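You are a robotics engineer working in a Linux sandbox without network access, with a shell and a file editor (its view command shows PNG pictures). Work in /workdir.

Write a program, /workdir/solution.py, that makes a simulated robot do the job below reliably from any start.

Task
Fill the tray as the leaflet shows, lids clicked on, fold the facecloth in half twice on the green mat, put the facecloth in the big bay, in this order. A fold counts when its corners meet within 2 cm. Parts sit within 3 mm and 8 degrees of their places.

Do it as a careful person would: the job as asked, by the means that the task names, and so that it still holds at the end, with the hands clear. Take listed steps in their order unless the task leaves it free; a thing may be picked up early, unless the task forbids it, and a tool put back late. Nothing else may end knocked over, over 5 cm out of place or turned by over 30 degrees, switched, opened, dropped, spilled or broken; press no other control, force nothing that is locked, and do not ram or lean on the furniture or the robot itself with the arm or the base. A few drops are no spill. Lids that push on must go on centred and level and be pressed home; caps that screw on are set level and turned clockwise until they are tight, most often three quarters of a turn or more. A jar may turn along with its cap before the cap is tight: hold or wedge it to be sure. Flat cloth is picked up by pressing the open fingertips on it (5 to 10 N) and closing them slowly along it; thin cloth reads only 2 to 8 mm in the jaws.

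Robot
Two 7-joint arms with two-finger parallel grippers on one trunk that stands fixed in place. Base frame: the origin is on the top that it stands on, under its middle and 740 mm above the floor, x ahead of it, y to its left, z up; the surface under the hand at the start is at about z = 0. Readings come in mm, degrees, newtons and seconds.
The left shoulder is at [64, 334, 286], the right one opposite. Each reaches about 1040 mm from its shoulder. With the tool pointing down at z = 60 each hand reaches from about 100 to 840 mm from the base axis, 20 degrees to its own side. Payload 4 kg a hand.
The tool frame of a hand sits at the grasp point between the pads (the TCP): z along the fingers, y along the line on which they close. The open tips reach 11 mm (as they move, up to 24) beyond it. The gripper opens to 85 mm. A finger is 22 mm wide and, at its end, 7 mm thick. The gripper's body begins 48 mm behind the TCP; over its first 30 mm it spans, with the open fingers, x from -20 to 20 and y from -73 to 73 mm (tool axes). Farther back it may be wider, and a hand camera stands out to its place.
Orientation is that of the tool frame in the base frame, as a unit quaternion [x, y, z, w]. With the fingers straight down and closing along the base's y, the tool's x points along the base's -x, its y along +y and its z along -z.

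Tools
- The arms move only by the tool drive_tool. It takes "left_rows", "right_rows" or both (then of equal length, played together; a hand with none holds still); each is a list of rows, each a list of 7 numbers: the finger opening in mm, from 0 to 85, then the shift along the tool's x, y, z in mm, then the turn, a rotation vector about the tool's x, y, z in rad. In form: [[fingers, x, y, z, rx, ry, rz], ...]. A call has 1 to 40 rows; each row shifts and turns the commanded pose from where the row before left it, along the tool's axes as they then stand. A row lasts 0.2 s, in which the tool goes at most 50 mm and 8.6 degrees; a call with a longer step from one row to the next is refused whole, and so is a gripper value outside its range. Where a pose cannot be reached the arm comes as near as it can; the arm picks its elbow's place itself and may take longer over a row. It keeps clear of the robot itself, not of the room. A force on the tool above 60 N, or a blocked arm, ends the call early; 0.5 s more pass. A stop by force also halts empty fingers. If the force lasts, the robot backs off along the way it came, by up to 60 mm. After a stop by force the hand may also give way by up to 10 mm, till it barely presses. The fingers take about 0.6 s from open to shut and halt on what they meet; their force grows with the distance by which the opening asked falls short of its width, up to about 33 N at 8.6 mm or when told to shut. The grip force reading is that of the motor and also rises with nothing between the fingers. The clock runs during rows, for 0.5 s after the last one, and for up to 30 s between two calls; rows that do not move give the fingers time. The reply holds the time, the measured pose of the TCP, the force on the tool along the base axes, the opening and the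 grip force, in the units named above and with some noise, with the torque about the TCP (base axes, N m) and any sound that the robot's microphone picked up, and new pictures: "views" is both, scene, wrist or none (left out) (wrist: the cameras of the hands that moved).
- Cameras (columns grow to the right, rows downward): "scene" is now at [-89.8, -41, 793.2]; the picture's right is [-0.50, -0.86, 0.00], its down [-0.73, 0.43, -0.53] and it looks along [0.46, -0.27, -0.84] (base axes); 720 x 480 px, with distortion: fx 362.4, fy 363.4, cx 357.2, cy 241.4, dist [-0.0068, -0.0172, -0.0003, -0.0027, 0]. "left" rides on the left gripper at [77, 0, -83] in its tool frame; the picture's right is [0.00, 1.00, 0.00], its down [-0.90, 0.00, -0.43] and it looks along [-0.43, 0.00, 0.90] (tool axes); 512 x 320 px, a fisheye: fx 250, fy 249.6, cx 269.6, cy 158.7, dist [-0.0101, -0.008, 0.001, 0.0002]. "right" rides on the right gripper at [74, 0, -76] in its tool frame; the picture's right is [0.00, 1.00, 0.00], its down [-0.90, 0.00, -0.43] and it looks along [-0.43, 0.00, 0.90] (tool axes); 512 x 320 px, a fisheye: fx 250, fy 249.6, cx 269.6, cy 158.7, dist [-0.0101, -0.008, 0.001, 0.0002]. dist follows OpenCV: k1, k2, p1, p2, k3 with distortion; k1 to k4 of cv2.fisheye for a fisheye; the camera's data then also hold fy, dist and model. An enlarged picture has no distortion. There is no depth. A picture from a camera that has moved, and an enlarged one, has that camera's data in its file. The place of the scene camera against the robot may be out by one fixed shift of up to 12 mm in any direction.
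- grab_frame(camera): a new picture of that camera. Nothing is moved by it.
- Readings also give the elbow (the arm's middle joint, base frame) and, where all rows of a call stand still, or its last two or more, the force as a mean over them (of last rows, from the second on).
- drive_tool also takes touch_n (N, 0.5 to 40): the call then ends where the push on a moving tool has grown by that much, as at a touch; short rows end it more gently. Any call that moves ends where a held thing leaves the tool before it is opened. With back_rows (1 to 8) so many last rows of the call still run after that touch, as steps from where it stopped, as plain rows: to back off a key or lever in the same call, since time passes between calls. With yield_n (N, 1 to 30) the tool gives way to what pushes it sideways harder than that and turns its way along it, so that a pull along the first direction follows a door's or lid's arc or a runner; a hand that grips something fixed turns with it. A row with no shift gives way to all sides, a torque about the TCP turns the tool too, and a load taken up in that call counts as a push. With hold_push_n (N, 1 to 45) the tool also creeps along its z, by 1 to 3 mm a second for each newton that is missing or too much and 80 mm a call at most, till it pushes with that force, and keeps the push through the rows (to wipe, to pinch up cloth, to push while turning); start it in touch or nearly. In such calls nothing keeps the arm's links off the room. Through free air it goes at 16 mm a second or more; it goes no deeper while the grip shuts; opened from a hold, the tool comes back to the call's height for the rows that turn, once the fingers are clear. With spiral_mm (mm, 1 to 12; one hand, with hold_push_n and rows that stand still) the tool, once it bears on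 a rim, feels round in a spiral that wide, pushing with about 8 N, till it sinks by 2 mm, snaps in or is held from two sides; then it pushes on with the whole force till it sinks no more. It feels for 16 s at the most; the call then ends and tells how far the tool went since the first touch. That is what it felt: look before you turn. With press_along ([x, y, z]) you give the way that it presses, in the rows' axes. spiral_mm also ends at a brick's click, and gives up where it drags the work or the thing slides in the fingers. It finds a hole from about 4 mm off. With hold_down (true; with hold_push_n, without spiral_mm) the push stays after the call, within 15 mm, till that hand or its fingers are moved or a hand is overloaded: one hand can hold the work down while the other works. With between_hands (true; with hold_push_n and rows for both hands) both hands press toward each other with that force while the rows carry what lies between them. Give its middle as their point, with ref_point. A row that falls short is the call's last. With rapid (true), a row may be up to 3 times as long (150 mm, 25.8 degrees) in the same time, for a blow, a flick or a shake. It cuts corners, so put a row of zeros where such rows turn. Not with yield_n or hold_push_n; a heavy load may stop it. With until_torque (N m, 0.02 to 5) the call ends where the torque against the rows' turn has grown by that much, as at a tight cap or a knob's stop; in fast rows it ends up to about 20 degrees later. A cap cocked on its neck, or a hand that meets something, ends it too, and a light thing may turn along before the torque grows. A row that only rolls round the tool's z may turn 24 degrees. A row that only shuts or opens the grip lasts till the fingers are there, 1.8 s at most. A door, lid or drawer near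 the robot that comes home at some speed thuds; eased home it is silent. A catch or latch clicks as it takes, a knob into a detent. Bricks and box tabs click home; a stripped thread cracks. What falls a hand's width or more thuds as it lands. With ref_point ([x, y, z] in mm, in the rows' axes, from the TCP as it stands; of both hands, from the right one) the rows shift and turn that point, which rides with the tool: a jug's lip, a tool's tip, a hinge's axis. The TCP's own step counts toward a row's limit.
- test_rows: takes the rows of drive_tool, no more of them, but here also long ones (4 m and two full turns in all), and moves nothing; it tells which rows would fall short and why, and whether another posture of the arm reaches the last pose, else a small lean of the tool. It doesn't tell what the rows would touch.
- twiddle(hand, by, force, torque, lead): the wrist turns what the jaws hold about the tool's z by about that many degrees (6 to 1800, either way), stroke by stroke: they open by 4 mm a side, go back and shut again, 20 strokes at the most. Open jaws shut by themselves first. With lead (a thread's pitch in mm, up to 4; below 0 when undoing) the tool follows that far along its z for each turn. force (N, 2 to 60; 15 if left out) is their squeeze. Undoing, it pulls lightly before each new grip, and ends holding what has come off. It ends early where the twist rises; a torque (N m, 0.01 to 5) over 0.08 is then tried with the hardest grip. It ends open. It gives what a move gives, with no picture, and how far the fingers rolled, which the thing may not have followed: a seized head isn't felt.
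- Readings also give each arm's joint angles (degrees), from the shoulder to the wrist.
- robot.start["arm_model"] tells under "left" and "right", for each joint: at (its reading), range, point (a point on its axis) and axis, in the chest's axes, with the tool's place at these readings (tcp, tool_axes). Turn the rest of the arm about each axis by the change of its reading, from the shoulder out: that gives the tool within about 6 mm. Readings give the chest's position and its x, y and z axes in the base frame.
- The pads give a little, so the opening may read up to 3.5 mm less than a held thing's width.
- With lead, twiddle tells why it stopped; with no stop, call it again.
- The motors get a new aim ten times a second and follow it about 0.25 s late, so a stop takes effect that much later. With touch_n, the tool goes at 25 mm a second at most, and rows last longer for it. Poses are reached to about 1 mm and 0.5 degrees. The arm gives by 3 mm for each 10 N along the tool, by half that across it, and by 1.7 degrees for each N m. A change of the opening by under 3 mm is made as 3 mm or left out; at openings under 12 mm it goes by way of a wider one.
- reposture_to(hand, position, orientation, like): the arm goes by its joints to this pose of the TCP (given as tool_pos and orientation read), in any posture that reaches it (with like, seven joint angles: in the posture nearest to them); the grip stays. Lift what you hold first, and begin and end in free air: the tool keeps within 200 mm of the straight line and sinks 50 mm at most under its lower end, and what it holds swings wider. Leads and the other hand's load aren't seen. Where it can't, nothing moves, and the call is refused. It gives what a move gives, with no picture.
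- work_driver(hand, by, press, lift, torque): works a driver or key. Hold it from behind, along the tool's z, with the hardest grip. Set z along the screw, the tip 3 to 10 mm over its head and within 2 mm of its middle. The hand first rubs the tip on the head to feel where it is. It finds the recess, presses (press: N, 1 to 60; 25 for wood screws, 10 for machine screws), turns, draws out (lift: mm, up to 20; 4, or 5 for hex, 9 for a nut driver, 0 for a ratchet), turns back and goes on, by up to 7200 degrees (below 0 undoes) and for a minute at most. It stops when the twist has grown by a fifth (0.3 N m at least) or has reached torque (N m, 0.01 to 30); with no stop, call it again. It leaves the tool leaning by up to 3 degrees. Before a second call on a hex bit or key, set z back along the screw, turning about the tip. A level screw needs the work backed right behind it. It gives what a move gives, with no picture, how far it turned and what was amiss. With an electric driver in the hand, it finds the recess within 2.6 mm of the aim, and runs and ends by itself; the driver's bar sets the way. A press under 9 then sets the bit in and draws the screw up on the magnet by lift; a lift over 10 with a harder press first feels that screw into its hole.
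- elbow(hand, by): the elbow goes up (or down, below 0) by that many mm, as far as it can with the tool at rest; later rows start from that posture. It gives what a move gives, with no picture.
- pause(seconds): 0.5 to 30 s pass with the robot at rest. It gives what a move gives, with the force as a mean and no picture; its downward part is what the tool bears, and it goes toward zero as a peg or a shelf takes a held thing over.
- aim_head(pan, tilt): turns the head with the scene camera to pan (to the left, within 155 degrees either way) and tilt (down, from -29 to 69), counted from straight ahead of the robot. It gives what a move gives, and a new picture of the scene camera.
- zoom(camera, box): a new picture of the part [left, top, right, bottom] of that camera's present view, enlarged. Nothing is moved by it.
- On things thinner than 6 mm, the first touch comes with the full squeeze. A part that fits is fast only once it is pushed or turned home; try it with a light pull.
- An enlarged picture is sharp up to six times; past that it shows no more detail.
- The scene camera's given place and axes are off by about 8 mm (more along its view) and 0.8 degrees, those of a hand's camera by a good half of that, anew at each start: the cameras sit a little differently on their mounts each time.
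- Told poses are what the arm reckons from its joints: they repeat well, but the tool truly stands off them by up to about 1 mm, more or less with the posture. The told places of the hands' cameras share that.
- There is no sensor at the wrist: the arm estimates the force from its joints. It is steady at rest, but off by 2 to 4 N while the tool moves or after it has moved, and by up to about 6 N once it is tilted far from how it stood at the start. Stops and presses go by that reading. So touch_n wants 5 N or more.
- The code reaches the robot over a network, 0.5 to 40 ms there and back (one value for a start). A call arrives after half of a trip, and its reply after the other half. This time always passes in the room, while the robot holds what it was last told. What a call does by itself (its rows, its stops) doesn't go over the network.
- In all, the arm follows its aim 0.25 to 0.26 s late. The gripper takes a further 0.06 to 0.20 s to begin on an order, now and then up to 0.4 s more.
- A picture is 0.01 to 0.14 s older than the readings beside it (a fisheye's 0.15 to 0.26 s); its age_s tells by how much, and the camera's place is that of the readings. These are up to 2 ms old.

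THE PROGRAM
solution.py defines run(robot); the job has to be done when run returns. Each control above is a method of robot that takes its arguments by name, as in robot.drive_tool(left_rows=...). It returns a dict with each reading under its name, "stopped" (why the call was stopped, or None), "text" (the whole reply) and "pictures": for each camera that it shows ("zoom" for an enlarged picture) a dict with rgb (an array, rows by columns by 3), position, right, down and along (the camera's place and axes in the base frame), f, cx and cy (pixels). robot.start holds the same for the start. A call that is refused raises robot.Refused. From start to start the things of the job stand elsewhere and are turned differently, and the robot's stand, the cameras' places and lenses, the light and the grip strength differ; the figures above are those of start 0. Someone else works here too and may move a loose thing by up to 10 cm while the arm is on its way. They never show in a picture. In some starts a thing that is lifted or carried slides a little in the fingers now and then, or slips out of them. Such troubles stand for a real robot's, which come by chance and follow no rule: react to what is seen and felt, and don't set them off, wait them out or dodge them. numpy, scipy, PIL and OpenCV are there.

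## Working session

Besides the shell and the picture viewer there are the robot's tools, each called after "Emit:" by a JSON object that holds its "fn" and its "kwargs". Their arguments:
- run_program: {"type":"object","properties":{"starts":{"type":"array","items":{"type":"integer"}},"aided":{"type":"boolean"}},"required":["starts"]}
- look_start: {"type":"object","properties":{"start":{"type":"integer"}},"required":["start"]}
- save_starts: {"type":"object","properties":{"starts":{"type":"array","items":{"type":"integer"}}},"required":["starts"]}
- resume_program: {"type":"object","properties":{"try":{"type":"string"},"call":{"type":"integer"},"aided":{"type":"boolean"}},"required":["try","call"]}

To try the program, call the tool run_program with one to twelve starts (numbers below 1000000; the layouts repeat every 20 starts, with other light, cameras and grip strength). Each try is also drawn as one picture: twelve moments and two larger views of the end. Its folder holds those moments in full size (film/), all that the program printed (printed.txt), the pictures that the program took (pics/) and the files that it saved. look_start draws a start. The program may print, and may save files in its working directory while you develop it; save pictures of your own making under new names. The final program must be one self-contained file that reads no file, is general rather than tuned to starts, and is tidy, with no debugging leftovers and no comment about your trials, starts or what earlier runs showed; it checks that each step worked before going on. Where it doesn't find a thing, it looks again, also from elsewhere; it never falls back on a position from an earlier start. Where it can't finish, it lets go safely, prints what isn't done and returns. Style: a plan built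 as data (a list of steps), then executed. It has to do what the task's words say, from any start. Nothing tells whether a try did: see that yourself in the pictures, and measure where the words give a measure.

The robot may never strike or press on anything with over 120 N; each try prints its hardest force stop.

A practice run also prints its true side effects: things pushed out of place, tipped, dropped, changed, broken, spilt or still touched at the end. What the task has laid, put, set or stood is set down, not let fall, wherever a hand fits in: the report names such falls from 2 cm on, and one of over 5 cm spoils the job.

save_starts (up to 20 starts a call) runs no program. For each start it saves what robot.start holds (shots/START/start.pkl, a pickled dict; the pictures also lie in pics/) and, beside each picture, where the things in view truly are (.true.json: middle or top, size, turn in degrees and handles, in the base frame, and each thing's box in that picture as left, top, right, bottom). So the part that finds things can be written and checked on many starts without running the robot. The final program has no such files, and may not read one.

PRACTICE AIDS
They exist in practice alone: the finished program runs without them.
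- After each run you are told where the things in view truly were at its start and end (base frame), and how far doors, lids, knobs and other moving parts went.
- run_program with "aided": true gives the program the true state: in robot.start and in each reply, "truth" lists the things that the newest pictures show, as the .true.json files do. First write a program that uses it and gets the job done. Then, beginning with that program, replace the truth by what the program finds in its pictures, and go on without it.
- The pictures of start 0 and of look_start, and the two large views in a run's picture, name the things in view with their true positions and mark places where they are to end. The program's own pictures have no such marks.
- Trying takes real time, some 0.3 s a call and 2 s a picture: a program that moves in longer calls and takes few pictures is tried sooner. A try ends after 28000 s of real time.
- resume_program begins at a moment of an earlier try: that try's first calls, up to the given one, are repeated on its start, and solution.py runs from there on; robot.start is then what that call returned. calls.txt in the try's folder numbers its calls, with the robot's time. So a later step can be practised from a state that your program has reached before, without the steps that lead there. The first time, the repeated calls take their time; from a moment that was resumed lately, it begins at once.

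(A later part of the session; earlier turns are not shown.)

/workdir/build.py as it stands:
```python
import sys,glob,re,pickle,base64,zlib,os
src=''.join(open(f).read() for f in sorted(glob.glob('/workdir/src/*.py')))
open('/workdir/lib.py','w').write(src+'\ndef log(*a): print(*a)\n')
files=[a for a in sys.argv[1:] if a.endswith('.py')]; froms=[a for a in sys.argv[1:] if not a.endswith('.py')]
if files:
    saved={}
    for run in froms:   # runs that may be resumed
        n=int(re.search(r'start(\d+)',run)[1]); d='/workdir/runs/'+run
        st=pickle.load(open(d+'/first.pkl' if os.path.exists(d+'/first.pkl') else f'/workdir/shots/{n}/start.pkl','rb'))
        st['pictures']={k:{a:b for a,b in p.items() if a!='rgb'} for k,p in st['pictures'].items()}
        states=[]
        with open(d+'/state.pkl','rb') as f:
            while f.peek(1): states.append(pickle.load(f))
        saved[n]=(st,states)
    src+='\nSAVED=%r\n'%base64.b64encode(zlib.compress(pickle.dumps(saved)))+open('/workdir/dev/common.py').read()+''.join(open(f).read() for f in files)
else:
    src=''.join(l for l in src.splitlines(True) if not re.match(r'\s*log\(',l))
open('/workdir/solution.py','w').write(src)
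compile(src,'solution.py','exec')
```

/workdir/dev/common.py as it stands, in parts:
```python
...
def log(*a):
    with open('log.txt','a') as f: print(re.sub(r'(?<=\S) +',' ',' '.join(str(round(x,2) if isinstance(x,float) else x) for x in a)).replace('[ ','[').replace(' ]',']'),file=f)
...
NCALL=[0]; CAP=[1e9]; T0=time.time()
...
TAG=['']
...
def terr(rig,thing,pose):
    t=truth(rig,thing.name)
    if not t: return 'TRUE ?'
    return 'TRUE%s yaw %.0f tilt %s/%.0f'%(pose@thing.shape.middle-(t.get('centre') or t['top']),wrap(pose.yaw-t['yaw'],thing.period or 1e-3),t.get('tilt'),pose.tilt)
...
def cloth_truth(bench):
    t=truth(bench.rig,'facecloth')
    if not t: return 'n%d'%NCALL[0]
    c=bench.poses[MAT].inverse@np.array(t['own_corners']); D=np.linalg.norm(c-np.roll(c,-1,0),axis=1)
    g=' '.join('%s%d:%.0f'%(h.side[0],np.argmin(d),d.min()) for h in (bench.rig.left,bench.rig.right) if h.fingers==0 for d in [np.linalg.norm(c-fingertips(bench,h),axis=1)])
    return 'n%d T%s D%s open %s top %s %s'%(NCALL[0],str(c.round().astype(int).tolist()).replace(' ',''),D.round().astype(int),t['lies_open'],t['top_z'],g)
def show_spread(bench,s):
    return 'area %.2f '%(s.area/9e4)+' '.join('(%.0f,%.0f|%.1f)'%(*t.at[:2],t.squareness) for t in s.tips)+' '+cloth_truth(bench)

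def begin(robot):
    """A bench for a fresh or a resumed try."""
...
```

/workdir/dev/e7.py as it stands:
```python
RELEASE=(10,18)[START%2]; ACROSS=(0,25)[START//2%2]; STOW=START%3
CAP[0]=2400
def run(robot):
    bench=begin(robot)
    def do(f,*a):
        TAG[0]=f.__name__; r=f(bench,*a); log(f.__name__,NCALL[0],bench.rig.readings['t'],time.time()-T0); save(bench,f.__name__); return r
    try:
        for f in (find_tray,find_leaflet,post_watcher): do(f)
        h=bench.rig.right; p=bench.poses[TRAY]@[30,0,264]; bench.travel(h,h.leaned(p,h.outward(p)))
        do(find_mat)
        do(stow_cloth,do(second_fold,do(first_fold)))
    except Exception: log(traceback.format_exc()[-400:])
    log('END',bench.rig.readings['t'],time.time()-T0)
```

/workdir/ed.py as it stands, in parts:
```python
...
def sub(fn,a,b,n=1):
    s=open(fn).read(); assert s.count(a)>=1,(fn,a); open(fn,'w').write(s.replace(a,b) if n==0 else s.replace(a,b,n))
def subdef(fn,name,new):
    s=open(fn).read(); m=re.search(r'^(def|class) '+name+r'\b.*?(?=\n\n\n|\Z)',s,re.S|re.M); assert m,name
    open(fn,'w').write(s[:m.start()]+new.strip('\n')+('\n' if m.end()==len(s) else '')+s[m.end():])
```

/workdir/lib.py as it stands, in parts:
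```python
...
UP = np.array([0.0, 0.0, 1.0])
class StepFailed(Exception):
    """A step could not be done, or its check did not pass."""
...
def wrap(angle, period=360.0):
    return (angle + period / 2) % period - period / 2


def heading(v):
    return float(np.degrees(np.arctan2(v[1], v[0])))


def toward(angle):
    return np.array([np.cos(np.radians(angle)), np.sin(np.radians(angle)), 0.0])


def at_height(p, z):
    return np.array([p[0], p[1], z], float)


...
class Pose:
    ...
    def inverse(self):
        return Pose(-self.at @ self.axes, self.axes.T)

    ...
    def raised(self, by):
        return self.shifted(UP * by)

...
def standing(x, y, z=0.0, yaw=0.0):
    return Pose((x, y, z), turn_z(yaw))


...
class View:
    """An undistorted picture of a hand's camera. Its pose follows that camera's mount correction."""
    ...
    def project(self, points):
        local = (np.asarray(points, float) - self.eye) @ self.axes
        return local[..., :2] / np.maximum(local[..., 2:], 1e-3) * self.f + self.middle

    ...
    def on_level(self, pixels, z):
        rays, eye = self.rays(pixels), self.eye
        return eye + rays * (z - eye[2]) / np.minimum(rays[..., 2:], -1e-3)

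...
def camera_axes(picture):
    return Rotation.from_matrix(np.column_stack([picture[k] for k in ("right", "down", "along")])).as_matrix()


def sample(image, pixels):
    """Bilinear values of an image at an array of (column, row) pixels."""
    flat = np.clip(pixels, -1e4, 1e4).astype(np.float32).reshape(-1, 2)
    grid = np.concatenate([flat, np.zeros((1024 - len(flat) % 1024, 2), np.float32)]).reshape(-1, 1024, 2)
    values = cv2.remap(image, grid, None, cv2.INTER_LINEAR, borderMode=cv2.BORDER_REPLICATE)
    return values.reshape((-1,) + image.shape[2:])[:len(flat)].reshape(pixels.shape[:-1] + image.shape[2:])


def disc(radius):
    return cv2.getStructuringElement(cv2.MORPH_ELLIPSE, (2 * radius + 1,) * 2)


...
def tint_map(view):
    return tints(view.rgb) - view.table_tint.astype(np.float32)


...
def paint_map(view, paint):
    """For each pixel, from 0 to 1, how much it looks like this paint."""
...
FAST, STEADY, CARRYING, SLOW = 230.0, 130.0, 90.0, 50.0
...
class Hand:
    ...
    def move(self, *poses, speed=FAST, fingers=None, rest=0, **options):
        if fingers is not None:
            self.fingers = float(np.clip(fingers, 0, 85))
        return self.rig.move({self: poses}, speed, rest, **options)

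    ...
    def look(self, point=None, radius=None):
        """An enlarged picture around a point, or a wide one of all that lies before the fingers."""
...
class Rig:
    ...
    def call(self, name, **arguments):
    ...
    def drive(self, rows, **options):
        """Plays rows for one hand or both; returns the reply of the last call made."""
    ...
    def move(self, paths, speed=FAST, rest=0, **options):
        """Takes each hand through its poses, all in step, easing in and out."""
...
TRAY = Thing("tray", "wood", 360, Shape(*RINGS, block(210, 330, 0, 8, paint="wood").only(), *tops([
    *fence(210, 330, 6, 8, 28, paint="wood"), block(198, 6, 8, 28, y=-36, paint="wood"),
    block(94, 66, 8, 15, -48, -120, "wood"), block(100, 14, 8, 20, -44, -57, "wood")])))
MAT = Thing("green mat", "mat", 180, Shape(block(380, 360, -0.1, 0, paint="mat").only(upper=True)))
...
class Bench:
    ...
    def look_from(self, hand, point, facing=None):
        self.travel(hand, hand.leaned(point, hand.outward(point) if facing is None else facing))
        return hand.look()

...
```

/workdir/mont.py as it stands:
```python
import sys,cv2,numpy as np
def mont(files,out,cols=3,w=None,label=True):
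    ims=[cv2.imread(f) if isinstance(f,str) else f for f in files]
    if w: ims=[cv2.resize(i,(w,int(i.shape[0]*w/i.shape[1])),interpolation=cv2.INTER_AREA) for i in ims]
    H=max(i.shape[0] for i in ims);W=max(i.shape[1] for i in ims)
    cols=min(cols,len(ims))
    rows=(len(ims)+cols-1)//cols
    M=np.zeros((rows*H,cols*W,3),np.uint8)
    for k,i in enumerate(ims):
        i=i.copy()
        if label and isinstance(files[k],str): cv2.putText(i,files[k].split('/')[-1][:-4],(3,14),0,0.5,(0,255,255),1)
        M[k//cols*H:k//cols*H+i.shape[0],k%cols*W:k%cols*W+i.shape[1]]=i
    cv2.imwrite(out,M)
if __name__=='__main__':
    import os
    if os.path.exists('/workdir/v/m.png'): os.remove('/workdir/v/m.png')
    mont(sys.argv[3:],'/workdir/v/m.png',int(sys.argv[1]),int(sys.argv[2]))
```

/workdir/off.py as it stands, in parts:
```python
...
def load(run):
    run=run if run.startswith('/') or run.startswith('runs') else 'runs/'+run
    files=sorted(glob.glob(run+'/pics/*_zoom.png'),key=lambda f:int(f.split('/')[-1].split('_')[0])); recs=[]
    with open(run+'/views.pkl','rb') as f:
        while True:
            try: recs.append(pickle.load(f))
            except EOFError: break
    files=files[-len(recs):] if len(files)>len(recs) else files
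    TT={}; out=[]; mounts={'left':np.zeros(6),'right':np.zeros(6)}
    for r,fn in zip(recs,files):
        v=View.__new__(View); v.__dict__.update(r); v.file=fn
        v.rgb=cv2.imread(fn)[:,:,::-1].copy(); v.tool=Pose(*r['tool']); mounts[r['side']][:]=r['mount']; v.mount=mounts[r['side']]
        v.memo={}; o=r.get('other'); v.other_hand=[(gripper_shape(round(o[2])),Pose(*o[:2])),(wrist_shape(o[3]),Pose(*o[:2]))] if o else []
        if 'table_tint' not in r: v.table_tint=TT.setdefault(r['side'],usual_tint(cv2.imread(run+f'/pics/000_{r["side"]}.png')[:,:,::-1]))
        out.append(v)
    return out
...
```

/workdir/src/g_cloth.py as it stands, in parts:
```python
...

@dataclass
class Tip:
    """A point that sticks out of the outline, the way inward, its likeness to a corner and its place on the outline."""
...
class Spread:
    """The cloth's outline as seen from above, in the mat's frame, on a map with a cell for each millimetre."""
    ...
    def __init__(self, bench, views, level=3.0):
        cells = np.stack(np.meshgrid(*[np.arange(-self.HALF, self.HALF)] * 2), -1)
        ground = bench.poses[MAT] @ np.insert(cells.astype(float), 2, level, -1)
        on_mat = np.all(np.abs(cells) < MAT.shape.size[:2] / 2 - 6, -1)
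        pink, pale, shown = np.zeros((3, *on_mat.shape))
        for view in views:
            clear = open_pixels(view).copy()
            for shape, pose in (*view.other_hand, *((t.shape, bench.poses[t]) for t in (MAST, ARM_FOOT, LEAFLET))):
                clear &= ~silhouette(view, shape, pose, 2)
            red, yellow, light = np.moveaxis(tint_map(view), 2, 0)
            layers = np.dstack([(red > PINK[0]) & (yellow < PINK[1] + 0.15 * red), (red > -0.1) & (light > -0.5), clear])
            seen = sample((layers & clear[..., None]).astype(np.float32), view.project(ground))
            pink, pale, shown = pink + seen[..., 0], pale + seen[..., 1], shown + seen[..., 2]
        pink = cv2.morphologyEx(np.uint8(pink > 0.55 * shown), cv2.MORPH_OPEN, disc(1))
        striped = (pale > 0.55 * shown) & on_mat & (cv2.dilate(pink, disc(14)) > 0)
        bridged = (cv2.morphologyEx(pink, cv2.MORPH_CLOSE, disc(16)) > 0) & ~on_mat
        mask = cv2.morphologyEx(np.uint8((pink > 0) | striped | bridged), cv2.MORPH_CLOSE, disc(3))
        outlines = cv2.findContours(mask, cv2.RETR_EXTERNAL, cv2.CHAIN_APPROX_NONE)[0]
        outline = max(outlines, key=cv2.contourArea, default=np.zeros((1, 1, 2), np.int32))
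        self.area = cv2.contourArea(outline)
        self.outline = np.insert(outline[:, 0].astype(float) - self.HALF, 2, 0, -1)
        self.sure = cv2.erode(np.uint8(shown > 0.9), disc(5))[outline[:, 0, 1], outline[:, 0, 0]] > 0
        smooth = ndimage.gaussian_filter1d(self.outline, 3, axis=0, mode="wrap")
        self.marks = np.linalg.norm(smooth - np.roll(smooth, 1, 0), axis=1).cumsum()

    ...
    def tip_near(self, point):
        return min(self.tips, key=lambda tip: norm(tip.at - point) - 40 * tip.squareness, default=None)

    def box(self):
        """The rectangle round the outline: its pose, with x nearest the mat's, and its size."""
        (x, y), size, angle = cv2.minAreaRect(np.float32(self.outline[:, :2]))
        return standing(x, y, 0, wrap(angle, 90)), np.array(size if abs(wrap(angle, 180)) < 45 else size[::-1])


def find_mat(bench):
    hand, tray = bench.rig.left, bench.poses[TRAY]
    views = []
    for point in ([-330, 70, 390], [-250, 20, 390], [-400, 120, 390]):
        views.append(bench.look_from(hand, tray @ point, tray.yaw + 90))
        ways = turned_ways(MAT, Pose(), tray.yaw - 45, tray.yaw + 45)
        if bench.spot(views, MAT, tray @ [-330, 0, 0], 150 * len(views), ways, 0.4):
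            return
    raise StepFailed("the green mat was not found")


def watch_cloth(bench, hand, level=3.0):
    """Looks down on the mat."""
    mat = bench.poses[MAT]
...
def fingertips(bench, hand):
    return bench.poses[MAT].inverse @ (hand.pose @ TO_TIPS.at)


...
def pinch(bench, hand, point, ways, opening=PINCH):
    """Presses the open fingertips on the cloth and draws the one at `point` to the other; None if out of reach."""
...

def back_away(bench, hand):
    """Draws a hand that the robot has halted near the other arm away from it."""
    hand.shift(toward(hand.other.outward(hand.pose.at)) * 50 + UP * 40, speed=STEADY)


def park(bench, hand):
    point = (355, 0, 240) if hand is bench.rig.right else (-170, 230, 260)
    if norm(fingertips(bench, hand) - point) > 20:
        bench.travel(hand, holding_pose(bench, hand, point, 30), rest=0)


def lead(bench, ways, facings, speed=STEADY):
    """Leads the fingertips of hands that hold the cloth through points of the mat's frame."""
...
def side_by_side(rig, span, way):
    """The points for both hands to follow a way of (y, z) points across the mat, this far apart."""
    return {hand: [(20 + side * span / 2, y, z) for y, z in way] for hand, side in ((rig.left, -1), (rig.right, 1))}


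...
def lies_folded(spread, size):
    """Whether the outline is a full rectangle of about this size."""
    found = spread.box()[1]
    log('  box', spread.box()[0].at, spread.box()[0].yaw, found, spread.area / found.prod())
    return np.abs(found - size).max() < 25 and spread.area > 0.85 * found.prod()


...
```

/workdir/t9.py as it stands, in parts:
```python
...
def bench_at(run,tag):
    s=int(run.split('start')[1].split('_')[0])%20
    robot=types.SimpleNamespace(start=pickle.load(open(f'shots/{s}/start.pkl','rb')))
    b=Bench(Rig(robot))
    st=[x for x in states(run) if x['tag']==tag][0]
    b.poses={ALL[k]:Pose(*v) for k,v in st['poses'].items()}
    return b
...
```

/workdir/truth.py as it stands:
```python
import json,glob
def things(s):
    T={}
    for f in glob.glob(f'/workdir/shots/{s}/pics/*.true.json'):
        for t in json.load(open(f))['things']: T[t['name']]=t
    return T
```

```bash
cd /workdir && grep -h "spot green" runs/017*/log.txt | cut -c1-150; cat t9.py; python3 t15.py 4 017_start0:27,28 017_start1:27,28 017_start2:27,28 017_start4:27,28 017_start5:27,28 017_start7:27,28 017_start9:27,28 017_start12:27,28 017_start15:27,28 017_start17:27,28 017_start18:27,28
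```

```text
spot green mat 0.53 0.31 0.27 0.28 0.21 TRUE[-25.1 -20.3 -0.1] yaw -0 tilt None/0
spot green mat 0.67 0.31 0.29 0.37 0.30 TRUE[-0.9 1.1 -0.1] yaw 0 tilt None/0
spot green mat 0.72 0.34 0.34 0.31 0.25 TRUE[0.6 -1.1 -0.1] yaw 0 tilt None/0
spot green mat 0.49 0.33 0.21 0.27 0.28 TRUE[30.7 -31.4 -0.1] yaw 0 tilt None/0
spot green mat 0.55 0.30 0.27 0.29 0.27 TRUE[15.9 -18.1 -0.1] yaw -0 tilt None/0
spot green mat 0.51 0.35 0.31 0.23 0.30 TRUE[32.4 -28.9 -0.1] yaw -0 tilt None/0
spot green mat 0.75 0.53 0.27 0.24 0.24 TRUE[1.7 0.7 -0.1] yaw -0 tilt None/0
spot green mat 0.50 0.23 0.25 0.26 0.30 TRUE[26. -24.1 -0.1] yaw -0 tilt None/0
spot green mat 0.57 0.28 0.27 0.25 TRUE[21.2 -19.5 -0.1] yaw -0 tilt None/0
spot green mat 0.72 0.30 0.26 0.29 0.29 TRUE[2.4 3.5 -0.1] yaw 0 tilt None/0
spot green mat 0.74 0.32 0.27 0.29 0.32 TRUE[0.1 0.6 -0.1] yaw -0 tilt None/0
spot green mat 0.75 0.32 0.33 0.29 0.21 TRUE[-0.7 2.2 -0.1] yaw -0 tilt None/0
from off import *
from truth import things
import pickle
def states(run):
    out=[]
    with open(f'runs/{run}/state.pkl','rb') as f:
        while True:
            try: out.append(pickle.load(f))
            except EOFError: return out
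ALL={t.name:t for t in vars(lib).values() if isinstance(t,Thing)}
def bench_at(run,tag):
    s=int(run.split('start')[1].split('_')[0])%20
    robot=types.SimpleNamespace(start=pickle.load(open(f'shots/{s}/start.pkl','rb')))
    b=Bench(Rig(robot))
    st=[x for x in states(run) if x['tag']==tag][0]
    b.poses={ALL[k]:Pose(*v) for k,v in st['poses'].items()}
    return b
if __name__=='__main__':
    b=bench_at('012_start6','soap bar'); h=b.rig.right
    for k,p in b.poses.items(): print(k.name,p.at,p.yaw,p.tilt)
    seat=SEATS[2]; g=LID.grips[0]
    for pitch in (0,-8,8,-16,16):
        for fl in (0,1):
            gr=g.pose(pitch,fl)
            print(pitch,fl,plan_putting(b,h,seat,g,gr.inverse)[0],plan_putting(b,h,Stopover(LID),g,gr.inverse)[0],plan_taking(b,h,LID,g,gr)[0], [(k.name,round(gap_between(gripper_shape(69),b.poses[LID]@gr,k.shape,p),1)) for k,p in b.poses.items() if gap_between(gripper_shape(69),b.poses[LID]@gr,k.shape,p)<10])
```

View /workdir/v/m.png

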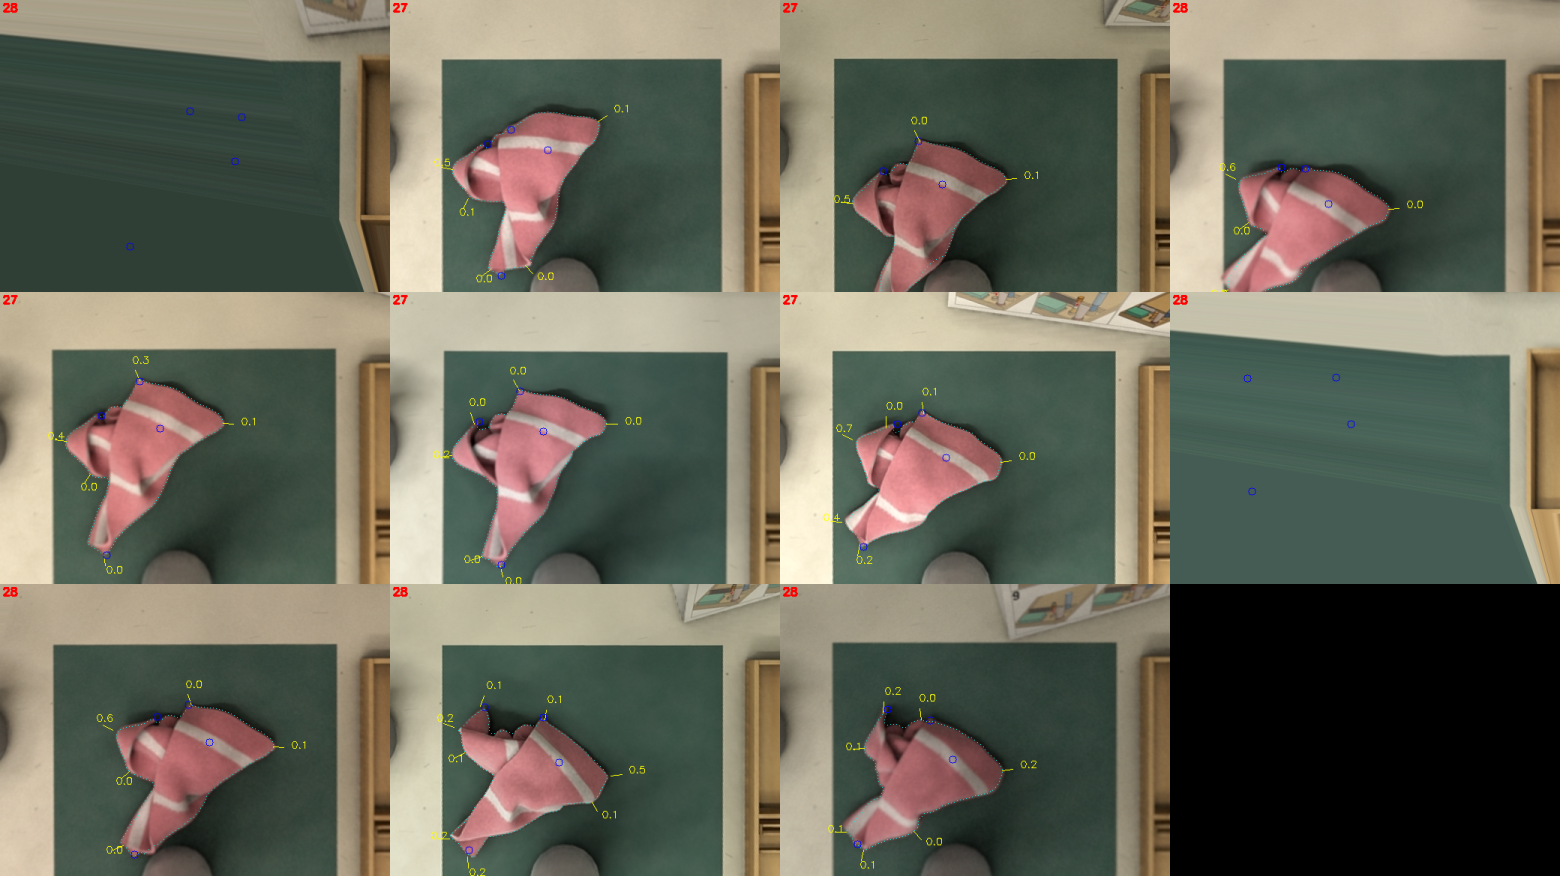

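```bash
cd /workdir && ls runs/017_start2/pics | head -30 | tr '\n' ' '; cat > t17.py <<'E'
from t9 import *
import time
ims=[]
for s in (0,1,12,15,17,18,2,3,4,5,7,9):
    run='017_start%d'%s; b=bench_at(run,'find_leaflet'); tray=b.poses[TRAY]
    vs=[v for v in load(run) if v.tag=='find_mat']; v=vs[-1]
    ims.append(np.hstack([v.rgb[:,:,::-1],np.uint8(np.dstack([paint_map(v,'mat')]*3)*255)]))
    m=standing(173,-251,0,-45); t=sample(tint_map(v),v.project(m@np.array([[150,150,0],[-170,160,0],[150,0,0],[150,-150,0.]])))
    print(s,len(vs),t.round(2).tolist())
mont(ims,'v/m.png',3,520)
E
python3 t17.py | sed 's/\(\.[0-9][0-9]\)[0-9]*/\1/g'
```

```text
000_left.json 000_left.png 000_right.json 000_right.png 000_scene.json 000_scene.png 003_zoom.json 003_zoom.png 006_zoom.json 006_zoom.png 009_zoom.json 009_zoom.png 011_zoom.json 011_zoom.png 014_zoom.json 014_zoom.png 016_zoom.json 016_zoom.png 019_zoom.json 019_zoom.png 022_zoom.json 022_zoom.png 024_zoom.json 024_zoom.png 027_zoom.json 027_zoom.png 028_zoom.json 028_zoom.png 029_zoom.json 029_zoom.png 0 1 [[-0.28, -0.00, -0.76], [-0.30, -0.01, -0.67], [-0.28, -0.01, -0.85], [-0.28, -0.01, -0.57]]
1 1 [[-0.28, -0.01, -0.67], [-0.28, -0.01, -0.57], [-0.28, -0.0, -0.69], [-0.27, -0.00, -0.5]]
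12 1 [[-0.31, -0.0, -0.86], [-0.30, -0.00, -0.74], [-0.28, -0.00, -0.83], [-0.28, -0.00, -0.68]]
15 1 [[-0.30, -0.00, -0.87], [-0.30, -0.00, -0.79], [-0.28, -0.00, -0.89], [-0.28, -0.02, -0.73]]
17 1 [[-0.28, -0.00, -0.80], [-0.31, -0.00, -0.68], [-0.28, -0.00, -0.77], [-0.28, -0.00, -0.60]]
18 1 [[-0.28, -0.00, -0.83], [-0.28, -0.00, -0.72], [-0.28, -0.00, -0.83], [-0.28, -0.0, -0.64]]
2 1 [[-0.30, -0.00, -0.97], [-0.28, -0.01, -0.81], [-0.27, -0.02, -0.89], [-0.28, -0.01, -0.76]]
3 1 [[-0.31, -0.0, -0.69], [-0.28, -0.00, -0.56], [-0.28, -0.0, -0.72], [-0.28, -0.00, -0.50]]
4 1 [[-0.30, -0.00, -0.85], [-0.30, -0.00, -0.73], [-0.28, -0.00, -0.87], [-0.28, -0.01, -0.67]]
5 1 [[-0.28, -0.00, -0.81], [-0.28, -0.00, -0.63], [-0.28, -0.00, -0.81], [-0.28, -0.01, -0.60]]
7 1 [[-0.31, -0.00, -0.72], [-0.30, -0.01, -0.57], [-0.28, -0.00, -0.80], [-0.28, -0.00, -0.52]]
9 1 [[-0.28, -0.0, -0.75], [-0.28, -0.00, -0.63], [-0.28, -0.00, -0.75], [-0.28, -0.00, -0.56]]
```

View /workdir/v/m.png

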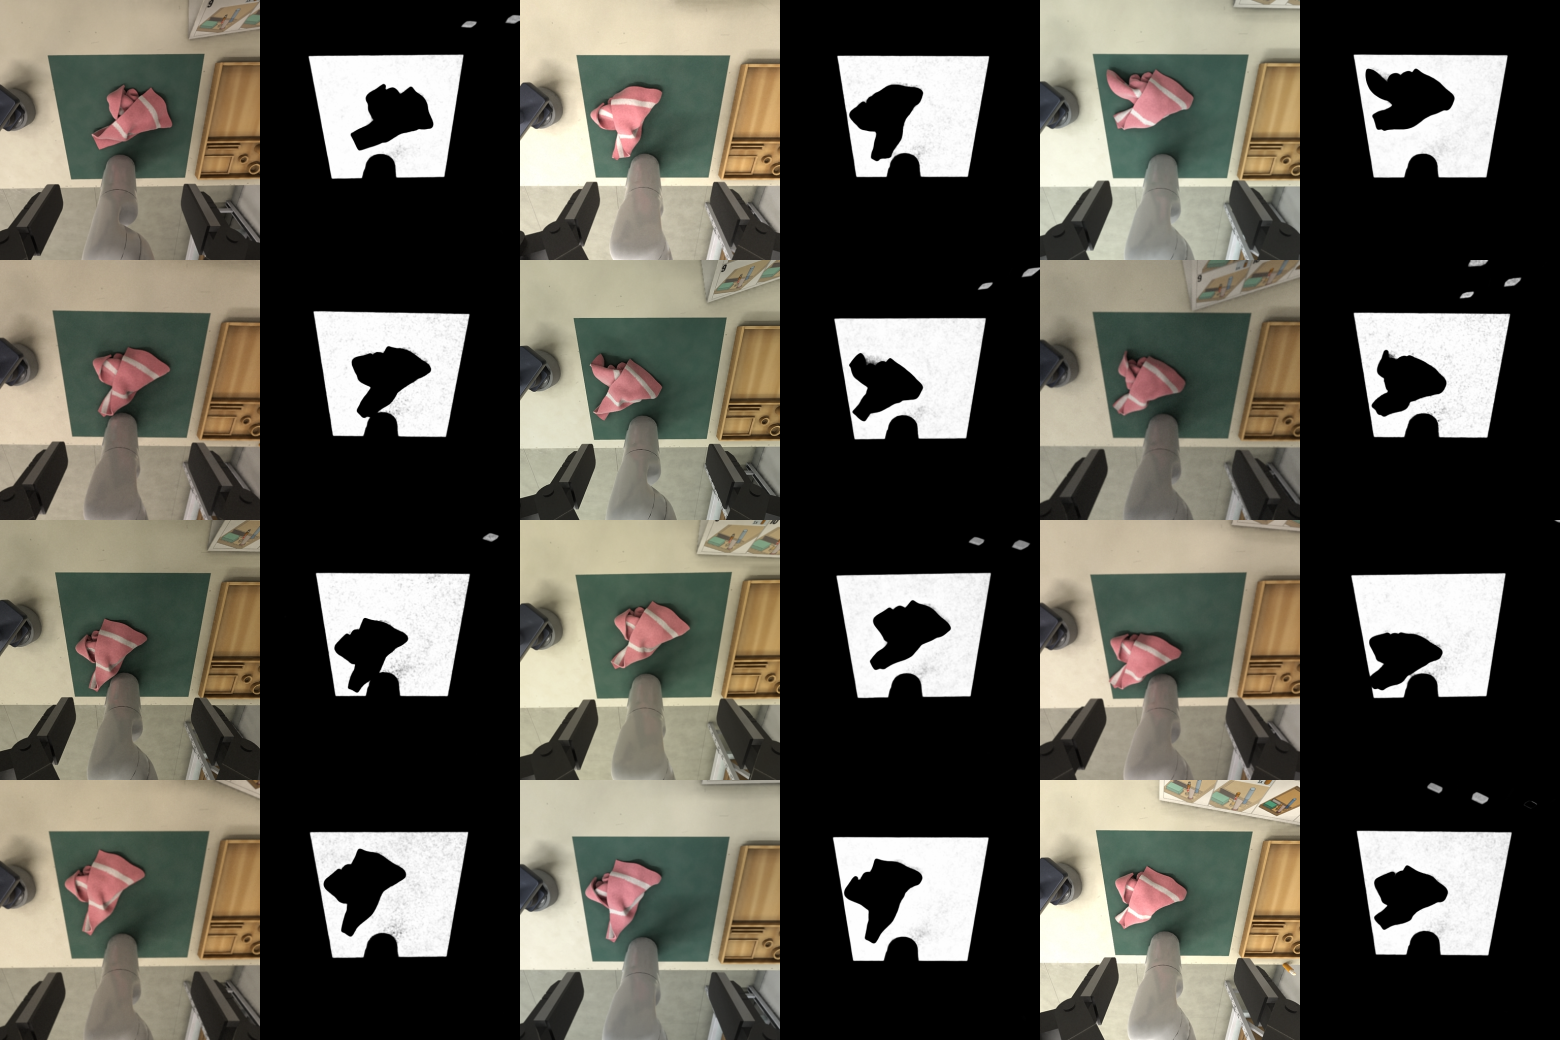

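```bash
cd /workdir && cat ed.py && python3 - <<'E'
from ed import *
f='src/g_cloth.py'
subdef(f,'find_mat','''def find_mat(bench):
    """Finds the mat as the largest green patch that has a mat's measures."""
    hand, tray = bench.rig.left, bench.poses[TRAY]
    for point in ([-330, 70, 390], [-300, 20, 450], [-400, 120, 450], [-280, 160, 450]):
        view = bench.look_from(hand, tray @ point, tray.yaw + 90)
        outline = largest_outline(cv2.morphologyEx(np.uint8(paint_map(view, "mat") > 0.3), cv2.MORPH_CLOSE, disc(2)))
        pose, size = box_round(tray.inverse @ view.on_level(outline, 0))
        log('mat', size, terr(bench.rig, MAT, tray @ pose))
        if np.abs(size - MAT.shape.size[:2]).max() < 25:
            bench.poses[MAT] = tray @ pose
            return
    raise StepFailed("the green mat was not found")
''')
sub(f,'''@dataclass
class Tip:''','''def largest_outline(mask):
    outlines = cv2.findContours(mask, cv2.RETR_EXTERNAL, cv2.CHAIN_APPROX_NONE)[0]
    return max(outlines, key=cv2.contourArea, default=np.zeros((1, 1, 2), np.int32))[:, 0]


def box_round(points):
    """The smallest rectangle round these points: its pose, turned by 45 degrees at most, and its size."""
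    (x, y), size, angle = cv2.minAreaRect(np.float32(points[:, :2]))
    return standing(x, y, 0, wrap(angle, 90)), np.array(size if abs(wrap(angle, 180)) < 45 else size[::-1])


@dataclass
class Tip:''')
sub(f,'''        outlines = cv2.findContours(mask, cv2.RETR_EXTERNAL, cv2.CHAIN_APPROX_NONE)[0]
        outline = max(outlines, key=cv2.contourArea, default=np.zeros((1, 1, 2), np.int32))
        self.area = cv2.contourArea(outline)
        self.outline = np.insert(outline[:, 0].astype(float) - self.HALF, 2, 0, -1)
        self.sure = cv2.erode(np.uint8(shown > 0.9), disc(5))[outline[:, 0, 1], outline[:, 0, 0]] > 0
''','''        outline = largest_outline(mask)
        self.area = cv2.contourArea(outline)
        self.outline = np.insert(outline.astype(float) - self.HALF, 2, 0, -1)
        self.sure = cv2.erode(np.uint8(shown > 0.9), disc(5))[outline[:, 1], outline[:, 0]] > 0
''')
sub(f,'''        """The rectangle round the outline: its pose, with x nearest the mat's, and its size."""
        (x, y), size, angle = cv2.minAreaRect(np.float32(self.outline[:, :2]))
        return standing(x, y, 0, wrap(angle, 90)), np.array(size if abs(wrap(angle, 180)) < 45 else size[::-1])
''','''        return box_round(self.outline)
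''')
E
python3 build.py dev/e7.py && cat > t17.py <<'E'
from t9 import *
for s in (0,1,12,15,17,18,2,3,4,5,7,9):
    run='017_start%d'%s; b=bench_at(run,'find_leaflet'); tray=b.poses[TRAY]
    view=[v for v in load(run) if v.tag=='find_mat'][-1]
    outline = largest_outline(cv2.morphologyEx(np.uint8(paint_map(view, "mat") > 0.3), cv2.MORPH_CLOSE, disc(2)))
    pose, size = box_round(tray.inverse @ view.on_level(outline, 0)); M=standing(173,-251,0,-45)
    sc=pickle.load(open(f'shots/{s}/start.pkl','rb'))['pictures']['scene']
    print(s,size,(M.inverse@tray@pose).at,round(pose.yaw,1),'scene',(M.inverse@sc['position']).round(),np.array(sc['along'])@M.axes,sc['f'])
E
python3 t17.py
```

```text
import re
def sub(fn,a,b,n=1):
    s=open(fn).read(); assert s.count(a)>=1,(fn,a); open(fn,'w').write(s.replace(a,b) if n==0 else s.replace(a,b,n))
def subdef(fn,name,new):
    s=open(fn).read(); m=re.search(r'^(def|class) '+name+r'\b.*?(?=\n\n\n|\Z)',s,re.S|re.M); assert m,name
    open(fn,'w').write(s[:m.start()]+new.strip('\n')+('\n' if m.end()==len(s) else '')+s[m.end():])
0 [376.03 354.68] [-3.5   1.26 -0.  ] 0.2 scene [-334.  -37.  793.] [ 0.52  0.14 -0.84] 362.4
1 [372.26 352.54] [-4.29  3.24  0.  ] -0.2 scene [ -876. -1082.   798.] [ 0.68  0.6  -0.43] 644.5
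12 [375.69 354.16] [0.91 1.71 0.  ] -0.1 scene [ 434. -215. 1091.] [-0.04  0.1  -0.99] 422.6
15 [377.81 356.44] [-0.34  0.3  -0.  ] -0.3 scene [-1105.  -945.   630.] [ 0.79  0.52 -0.31] 644.5
17 [373.93 353.62] [-3.99  1.01 -0.  ] 0.0 scene [ 365. -256. 1090.] [-0.01  0.21 -0.98] 519.3
18 [377.81 355.89] [-0.8   3.32 -0.  ] -0.4 scene [ 358. -210. 1145.] [-0.08  0.12 -0.99] 397.2
2 [377.58 355.54] [1.   3.15 0.  ] 0.0 scene [-1575. -1067.   692.] [ 0.86  0.43 -0.28] 644.5
3 [376.48 356.31] [ 4.39  2.17 -0.  ] 0.1 scene [-440. -612.  354.] [ 0.72  0.62 -0.33] 611.7
4 [374.65 354.75] [-1.17  2.59  0.  ] 0.3 scene [-649. -823.  583.] [ 0.72  0.57 -0.4 ] 644.5
5 [376.97 355.09] [-1.03  5.13 -0.  ] -0.3 scene [-672.  -38.  385.] [ 0.93  0.06 -0.36] 600.7
7 [377.49 357.39] [-0.55  1.    0.  ] -0.4 scene [-1051.  -996.   770.] [ 0.75  0.53 -0.39] 644.5
9 [376.92 355.89] [-2.42  2.19 -0.  ] -0.3 scene [ 517. -294. 1052.] [-0.13  0.22 -0.97] 410.6
```

```bash
cd /workdir && cat >> dev/common.py <<'E'

def peek(bench,point,radius,name=''):
    """scene zoom round a point of the mat's frame"""
    rig=bench.rig; c=pickle.load(open('first.pkl','rb'))['pictures']['scene']
    L=(bench.poses[MAT]@point-c['position'])@camera_axes(c); m=L[:2]/L[2]*c['f']+[c['cx'],c['cy']]; h=max(c['f']*radius/L[2],20)
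    m=np.clip(m,[1.5*h,h],[720-1.5*h,480-h])
    im=rig.call('zoom',camera='scene',box=[int(v) for v in (m[0]-1.5*h,m[1]-h,m[0]+1.5*h,m[1]+h)])['pictures']['zoom']['rgb']
    with open('views.pkl','ab') as f: pickle.dump(dict(side='scene'),f)
    cv2.imwrite('p%03d%s.png'%(NCALL[0],name),np.asarray(im,np.uint8)[:,:,::-1])
def snap(bench,hand,point,radius,name=''):
    v=hand.look(bench.poses[MAT]@point,radius); cv2.imwrite('p%03d%s.png'%(NCALL[0],name),v.rgb[:,:,::-1]); return v
E
python3 - <<'E'
from ed import *
sub('off.py',"        v=View.__new__","        if r['side']=='scene': continue\n        v=View.__new__")
sub('dev/common.py',"c.round().astype(int).tolist()).replace(' ',''),D.round().astype(int),t['lies_open'],t['top_z'],g)","c.round().astype(int).tolist()).replace(' ',''),D.round().astype(int),t['lies_open'],t['top_z'],g)")
sub('src/g_cloth.py','''def back_away(''','''def smooth_out(bench, hand, way, opening, force=3):
    """Undoes a pinch on the table: one fingertip stays and the other strokes the cloth flat, this way."""
    rows, axes = round(opening / 5), hand.pose.axes
    step = toward(bench.poses[MAT].yaw + way) @ axes * (opening - hand.width) / 2 / rows
    stroke = [[width, *step, 0, 0, 0] for width in np.linspace(hand.width, opening, rows + 1)[1:]]
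    hand.fingers = opening
    bench.rig.drive({hand: [[0] * 7] * 2 + stroke + [[opening] + [0] * 6]}, hold_push_n=force, press_along=(-UP @ axes).tolist())
    log('  smoothed', fingertips(bench, hand), hand.force, cloth_truth(bench))


def back_away(''')
E
cat > dev/e9.py <<'E'
def run(robot):
    bench=begin(robot); rig=bench.rig; hands=L,R=rig.left,rig.right
    TAG[0]='first_fold'
    try:
        corners=Spread(bench,[L.look()]).hem()
        for hand, corner, side in zip(hands, corners, (-1, 1)):
            way = heading(corner.inward) + side * 45
            pinch(bench, hand, corner.at + toward(way) * 16 + toward(way - side * 90) * 16, [way, way - side * 20],44)
        span=297-34
        ways=side_by_side(rig,span,[(140,320),(195,310),(195,280)])
        lead(bench,{h:[at_height(fingertips(bench,h),150),*w] for h,w in ways.items()},(0,0),170)
        peek(bench,(20,150,150),170,'hang')
        lead(bench,side_by_side(rig,span,[(90,195),(-10,105)]),(0,0),CARRYING)
        peek(bench,(20,80,50),130,'half')
        ends=[]
        for hand,side in zip(hands,(-1,1)):
            expected=np.array([20+side*150,155,0])
            spread=Spread(bench,[snap(bench,hand,expected-[side*25,25,0],120)]); log('  half',show_spread(bench,spread))
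            ends.append(spread.tip_near(expected))
        hem=standing(*(ends[0].at+ends[1].at)/2,heading(ends[1].at-ends[0].at)); log('hem',hem.at,hem.yaw,NCALL)
        def go(way): lead(bench,{hand:hem@[(side*span/2,y,z) for y,z in way] for hand,side in zip(hands,(-1,1))},[hem.yaw]*2,CARRYING)
        go([(-110,80),(-42,36)]); peek(bench,fingertips(bench,L),50,'over'); snap(bench,R,fingertips(bench,R),70)
        go([(-60,9)]); peek(bench,fingertips(bench,L),50,'down'); snap(bench,R,fingertips(bench,R),70)
        for h in hands: smooth_out(bench,h,hem.yaw+90,50)
        peek(bench,fingertips(bench,L),50,'smooth'); snap(bench,R,fingertips(bench,R),70)
        rig.move({h:[h.pose.raised(70)] for h in hands},STEADY)
        peek(bench,(20,80,20),110,'free')
        for h,e in zip(hands,ends): snap(bench,h,e.at,70)
        park(bench,R); spread=watch_cloth(bench,L,6); lies_folded(spread,(300,150)); snap(bench,L,(20,80,0),190)
    except Exception: log(traceback.format_exc()[-400:])
    log('END',NCALL,bench.rig.readings['t'],time.time()-T0)
E
python3 build.py dev/e9.py 017_start2; sed -n 70,75p runs/017_start2/calls.txt
```

```text
70 193.1 s drive_tool
71 196.0 s drive_tool
72 198.8 s drive_tool
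73 198.9 s zoom
74 203.0 s drive_tool
75 204.6 s drive_tool
```

Emit:
{"fn": "resume_program", "kwargs": {"try": "017_start2", "call": 73, "aided": true}}

```text
start 2: the program ran to its end; ended at 244 s after 31 calls; force stops 0; side effects: none; picture: runs/018_start2/film.png
truly, at the start (base frame, mm): soap case middle [435.0, -702.0, 10.0], turned -146.0 degrees; soap bar middle [595.0, -874.0, 12.0], turned -51.0 degrees; pocket comb middle [631.0, -599.0, 25.0], turned 48.0 degrees; toothbrush middle [572.0, -666.0, 68.0], turned -42.0 degrees; toothpaste tube middle [609.0, -502.0, 45.0], turned -21.0 degrees; balm stick middle [707.0, -724.0, 26.0], turned 53.0 degrees; soap case lid middle [552.0, -564.0, 11.0], turned -145.0 degrees; toothbrush cap middle [698.0, -651.0, 32.0], turned 70.0 degrees; balm cap middle [490.0, -610.0, 11.0], turned 170.0 degrees; facecloth middle [112.0, -214.0, 21.0], its own corners [[109.0, -142.0, 18.0], [152.0, -211.0, 2.0], [170.0, -147.0, 3.0], [-18.0, -282.0, 5.0]], 24% lying open; green mat top [173.0, -251.0, 0.0], turned -45.0 degrees; big bay top [444.0, -440.0, 8.0], turned -45.0 degrees; tray middle [400.0, -484.0, 17.0], turned -45.0 degrees; wash set leaflet middle [668.0, -296.0, 133.0], turned -46.0 degrees; brush holder middle [613.0, -619.0, 15.0], turned -42.0 degrees
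truly, at the end (base frame, mm): soap case middle [435.0, -702.0, 10.0], turned -146.0 degrees; soap bar middle [595.0, -874.0, 12.0], turned -51.0 degrees; pocket comb middle [631.0, -599.0, 25.0], turned 48.0 degrees; toothbrush middle [572.0, -666.0, 68.0], turned -42.0 degrees; toothpaste tube middle [609.0, -502.0, 45.0], turned -21.0 degrees; balm stick middle [707.0, -724.0, 26.0], turned 53.0 degrees; soap case lid middle [552.0, -564.0, 11.0], turned -145.0 degrees; toothbrush cap middle [698.0, -651.0, 32.0], turned 70.0 degrees; balm cap middle [490.0, -610.0, 11.0], turned 170.0 degrees; facecloth middle [231.0, -212.0, 9.0], its own corners [[201.0, -51.0, 3.0], [371.0, -292.0, 3.0], [308.0, -334.0, 9.0], [152.0, -87.0, 9.0]], 45% lying open; green mat top [173.0, -251.0, 0.0], turned -45.0 degrees; big bay top [444.0, -440.0, 8.0], turned -45.0 degrees; tray middle [400.0, -484.0, 17.0], turned -45.0 degrees; brush holder middle [613.0, -619.0, 15.0], turned -42.0 degrees; wash set leaflet middle [668.0, -296.0, 133.0], turned -46.0 degrees
```

```bash
cd /workdir; cat runs/018_start2/log.txt | cut -c1-230; python3 mont.py 5 312 runs/018_start2/p[0-9]*.png
```

```text
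RESUMED find_mat 75.4 198.9 /workdir/runs/018_start2
  pinch left [-127.2 107.2] way -82 face 8 lean 0 z 5.6 w 5.9 n4 T[[-112,-46,9],[111,-140,14],[148,94,3],[-134,66,1]] D[243 237 283 114] open 0.65 top 53.0 l3:14
  pinch right [142.1 107.9] way -94 face -4 lean 12 z 6.0 w 3.5 n7 T[[-112,-46,9],[125,-136,7],[144,67,1],[-133,65,2]] D[254 204 277 113] open 0.63 top 46.0 l3:13 r2:7
  led (4.4, 2) (3.5, 2) n8 T[[-131,182,68],[160,176,67],[159,204,220],[-110,215,230]] D[291 155 270 167] open 0.14 top 290.0 l3:52 r2:58
  led (4.4, 1) (3.5, 1) n10 T[[-134,118,3],[164,118,3],[158,1,48],[-107,18,65]] D[298 126 266 121] open 0.5 top 120.0 l3:50 r2:59
  half area 0.57 (-126,-37|0.3) (-132,119|0.9) (168,119|0.9) (195,-40|0.5) n12 T[[-134,118,3],[164,118,3],[158,1,48],[-107,18,65]] D[298 126 266 121] open 0.5 top 120.0 l3:50 r2:59
  half area 0.15 (29,121|0.1) (163,120|0.9) (164,8|0.1) (111,-24|0.0) n13 T[[-134,118,3],[164,118,3],[159,1,48],[-107,18,65]] D[298 125 267 121] open 0.5 top 120.0 l3:50 r2:60
hem [15.6 119.5 0.] 0.11 [13]
  led (4.4, 0) (3.5, 1) n14 T[[-135,117,3],[164,118,3],[157,46,9],[-129,56,9]] D[299 73 287 61] open 0.43 top 47.0 l3:36 r2:43
  led (4.4, 2) (3.5, 1) n17 T[[-133,116,3],[166,109,3],[156,34,8],[-129,56,5]] D[299 76 287 60] open 0.45 top 29.0 l3:16 r2:28
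  smoothed [-115.9 82. 8.2] [-1.5 -2.4 1.7] n20 T[[-122,159,3],[167,108,3],[154,33,8],[-129,99,5]] D[294 76 291 60] open 0.44 top 30.0 r2:28
  smoothed [148. 82.6 6.7] [-0.4 -0.2 1.6] n21 T[[-123,159,3],[168,109,3],[153,35,8],[-129,99,5]] D[296 76 290 60] open 0.45 top 30.0 
  see area 0.43 (-145,29|0.9) (-121,163|0.9) (166,111|0.8) (157,-18|1.0) n30 T[[-122,159,3],[168,109,3],[153,35,9],[-132,99,9]] D[295 76 292 61] open 0.45 top 36.0 
  box [15.2 68.5 0.] -10.12 [311.4 136.8] 0.92
END [31] 243.6 1124.16
```

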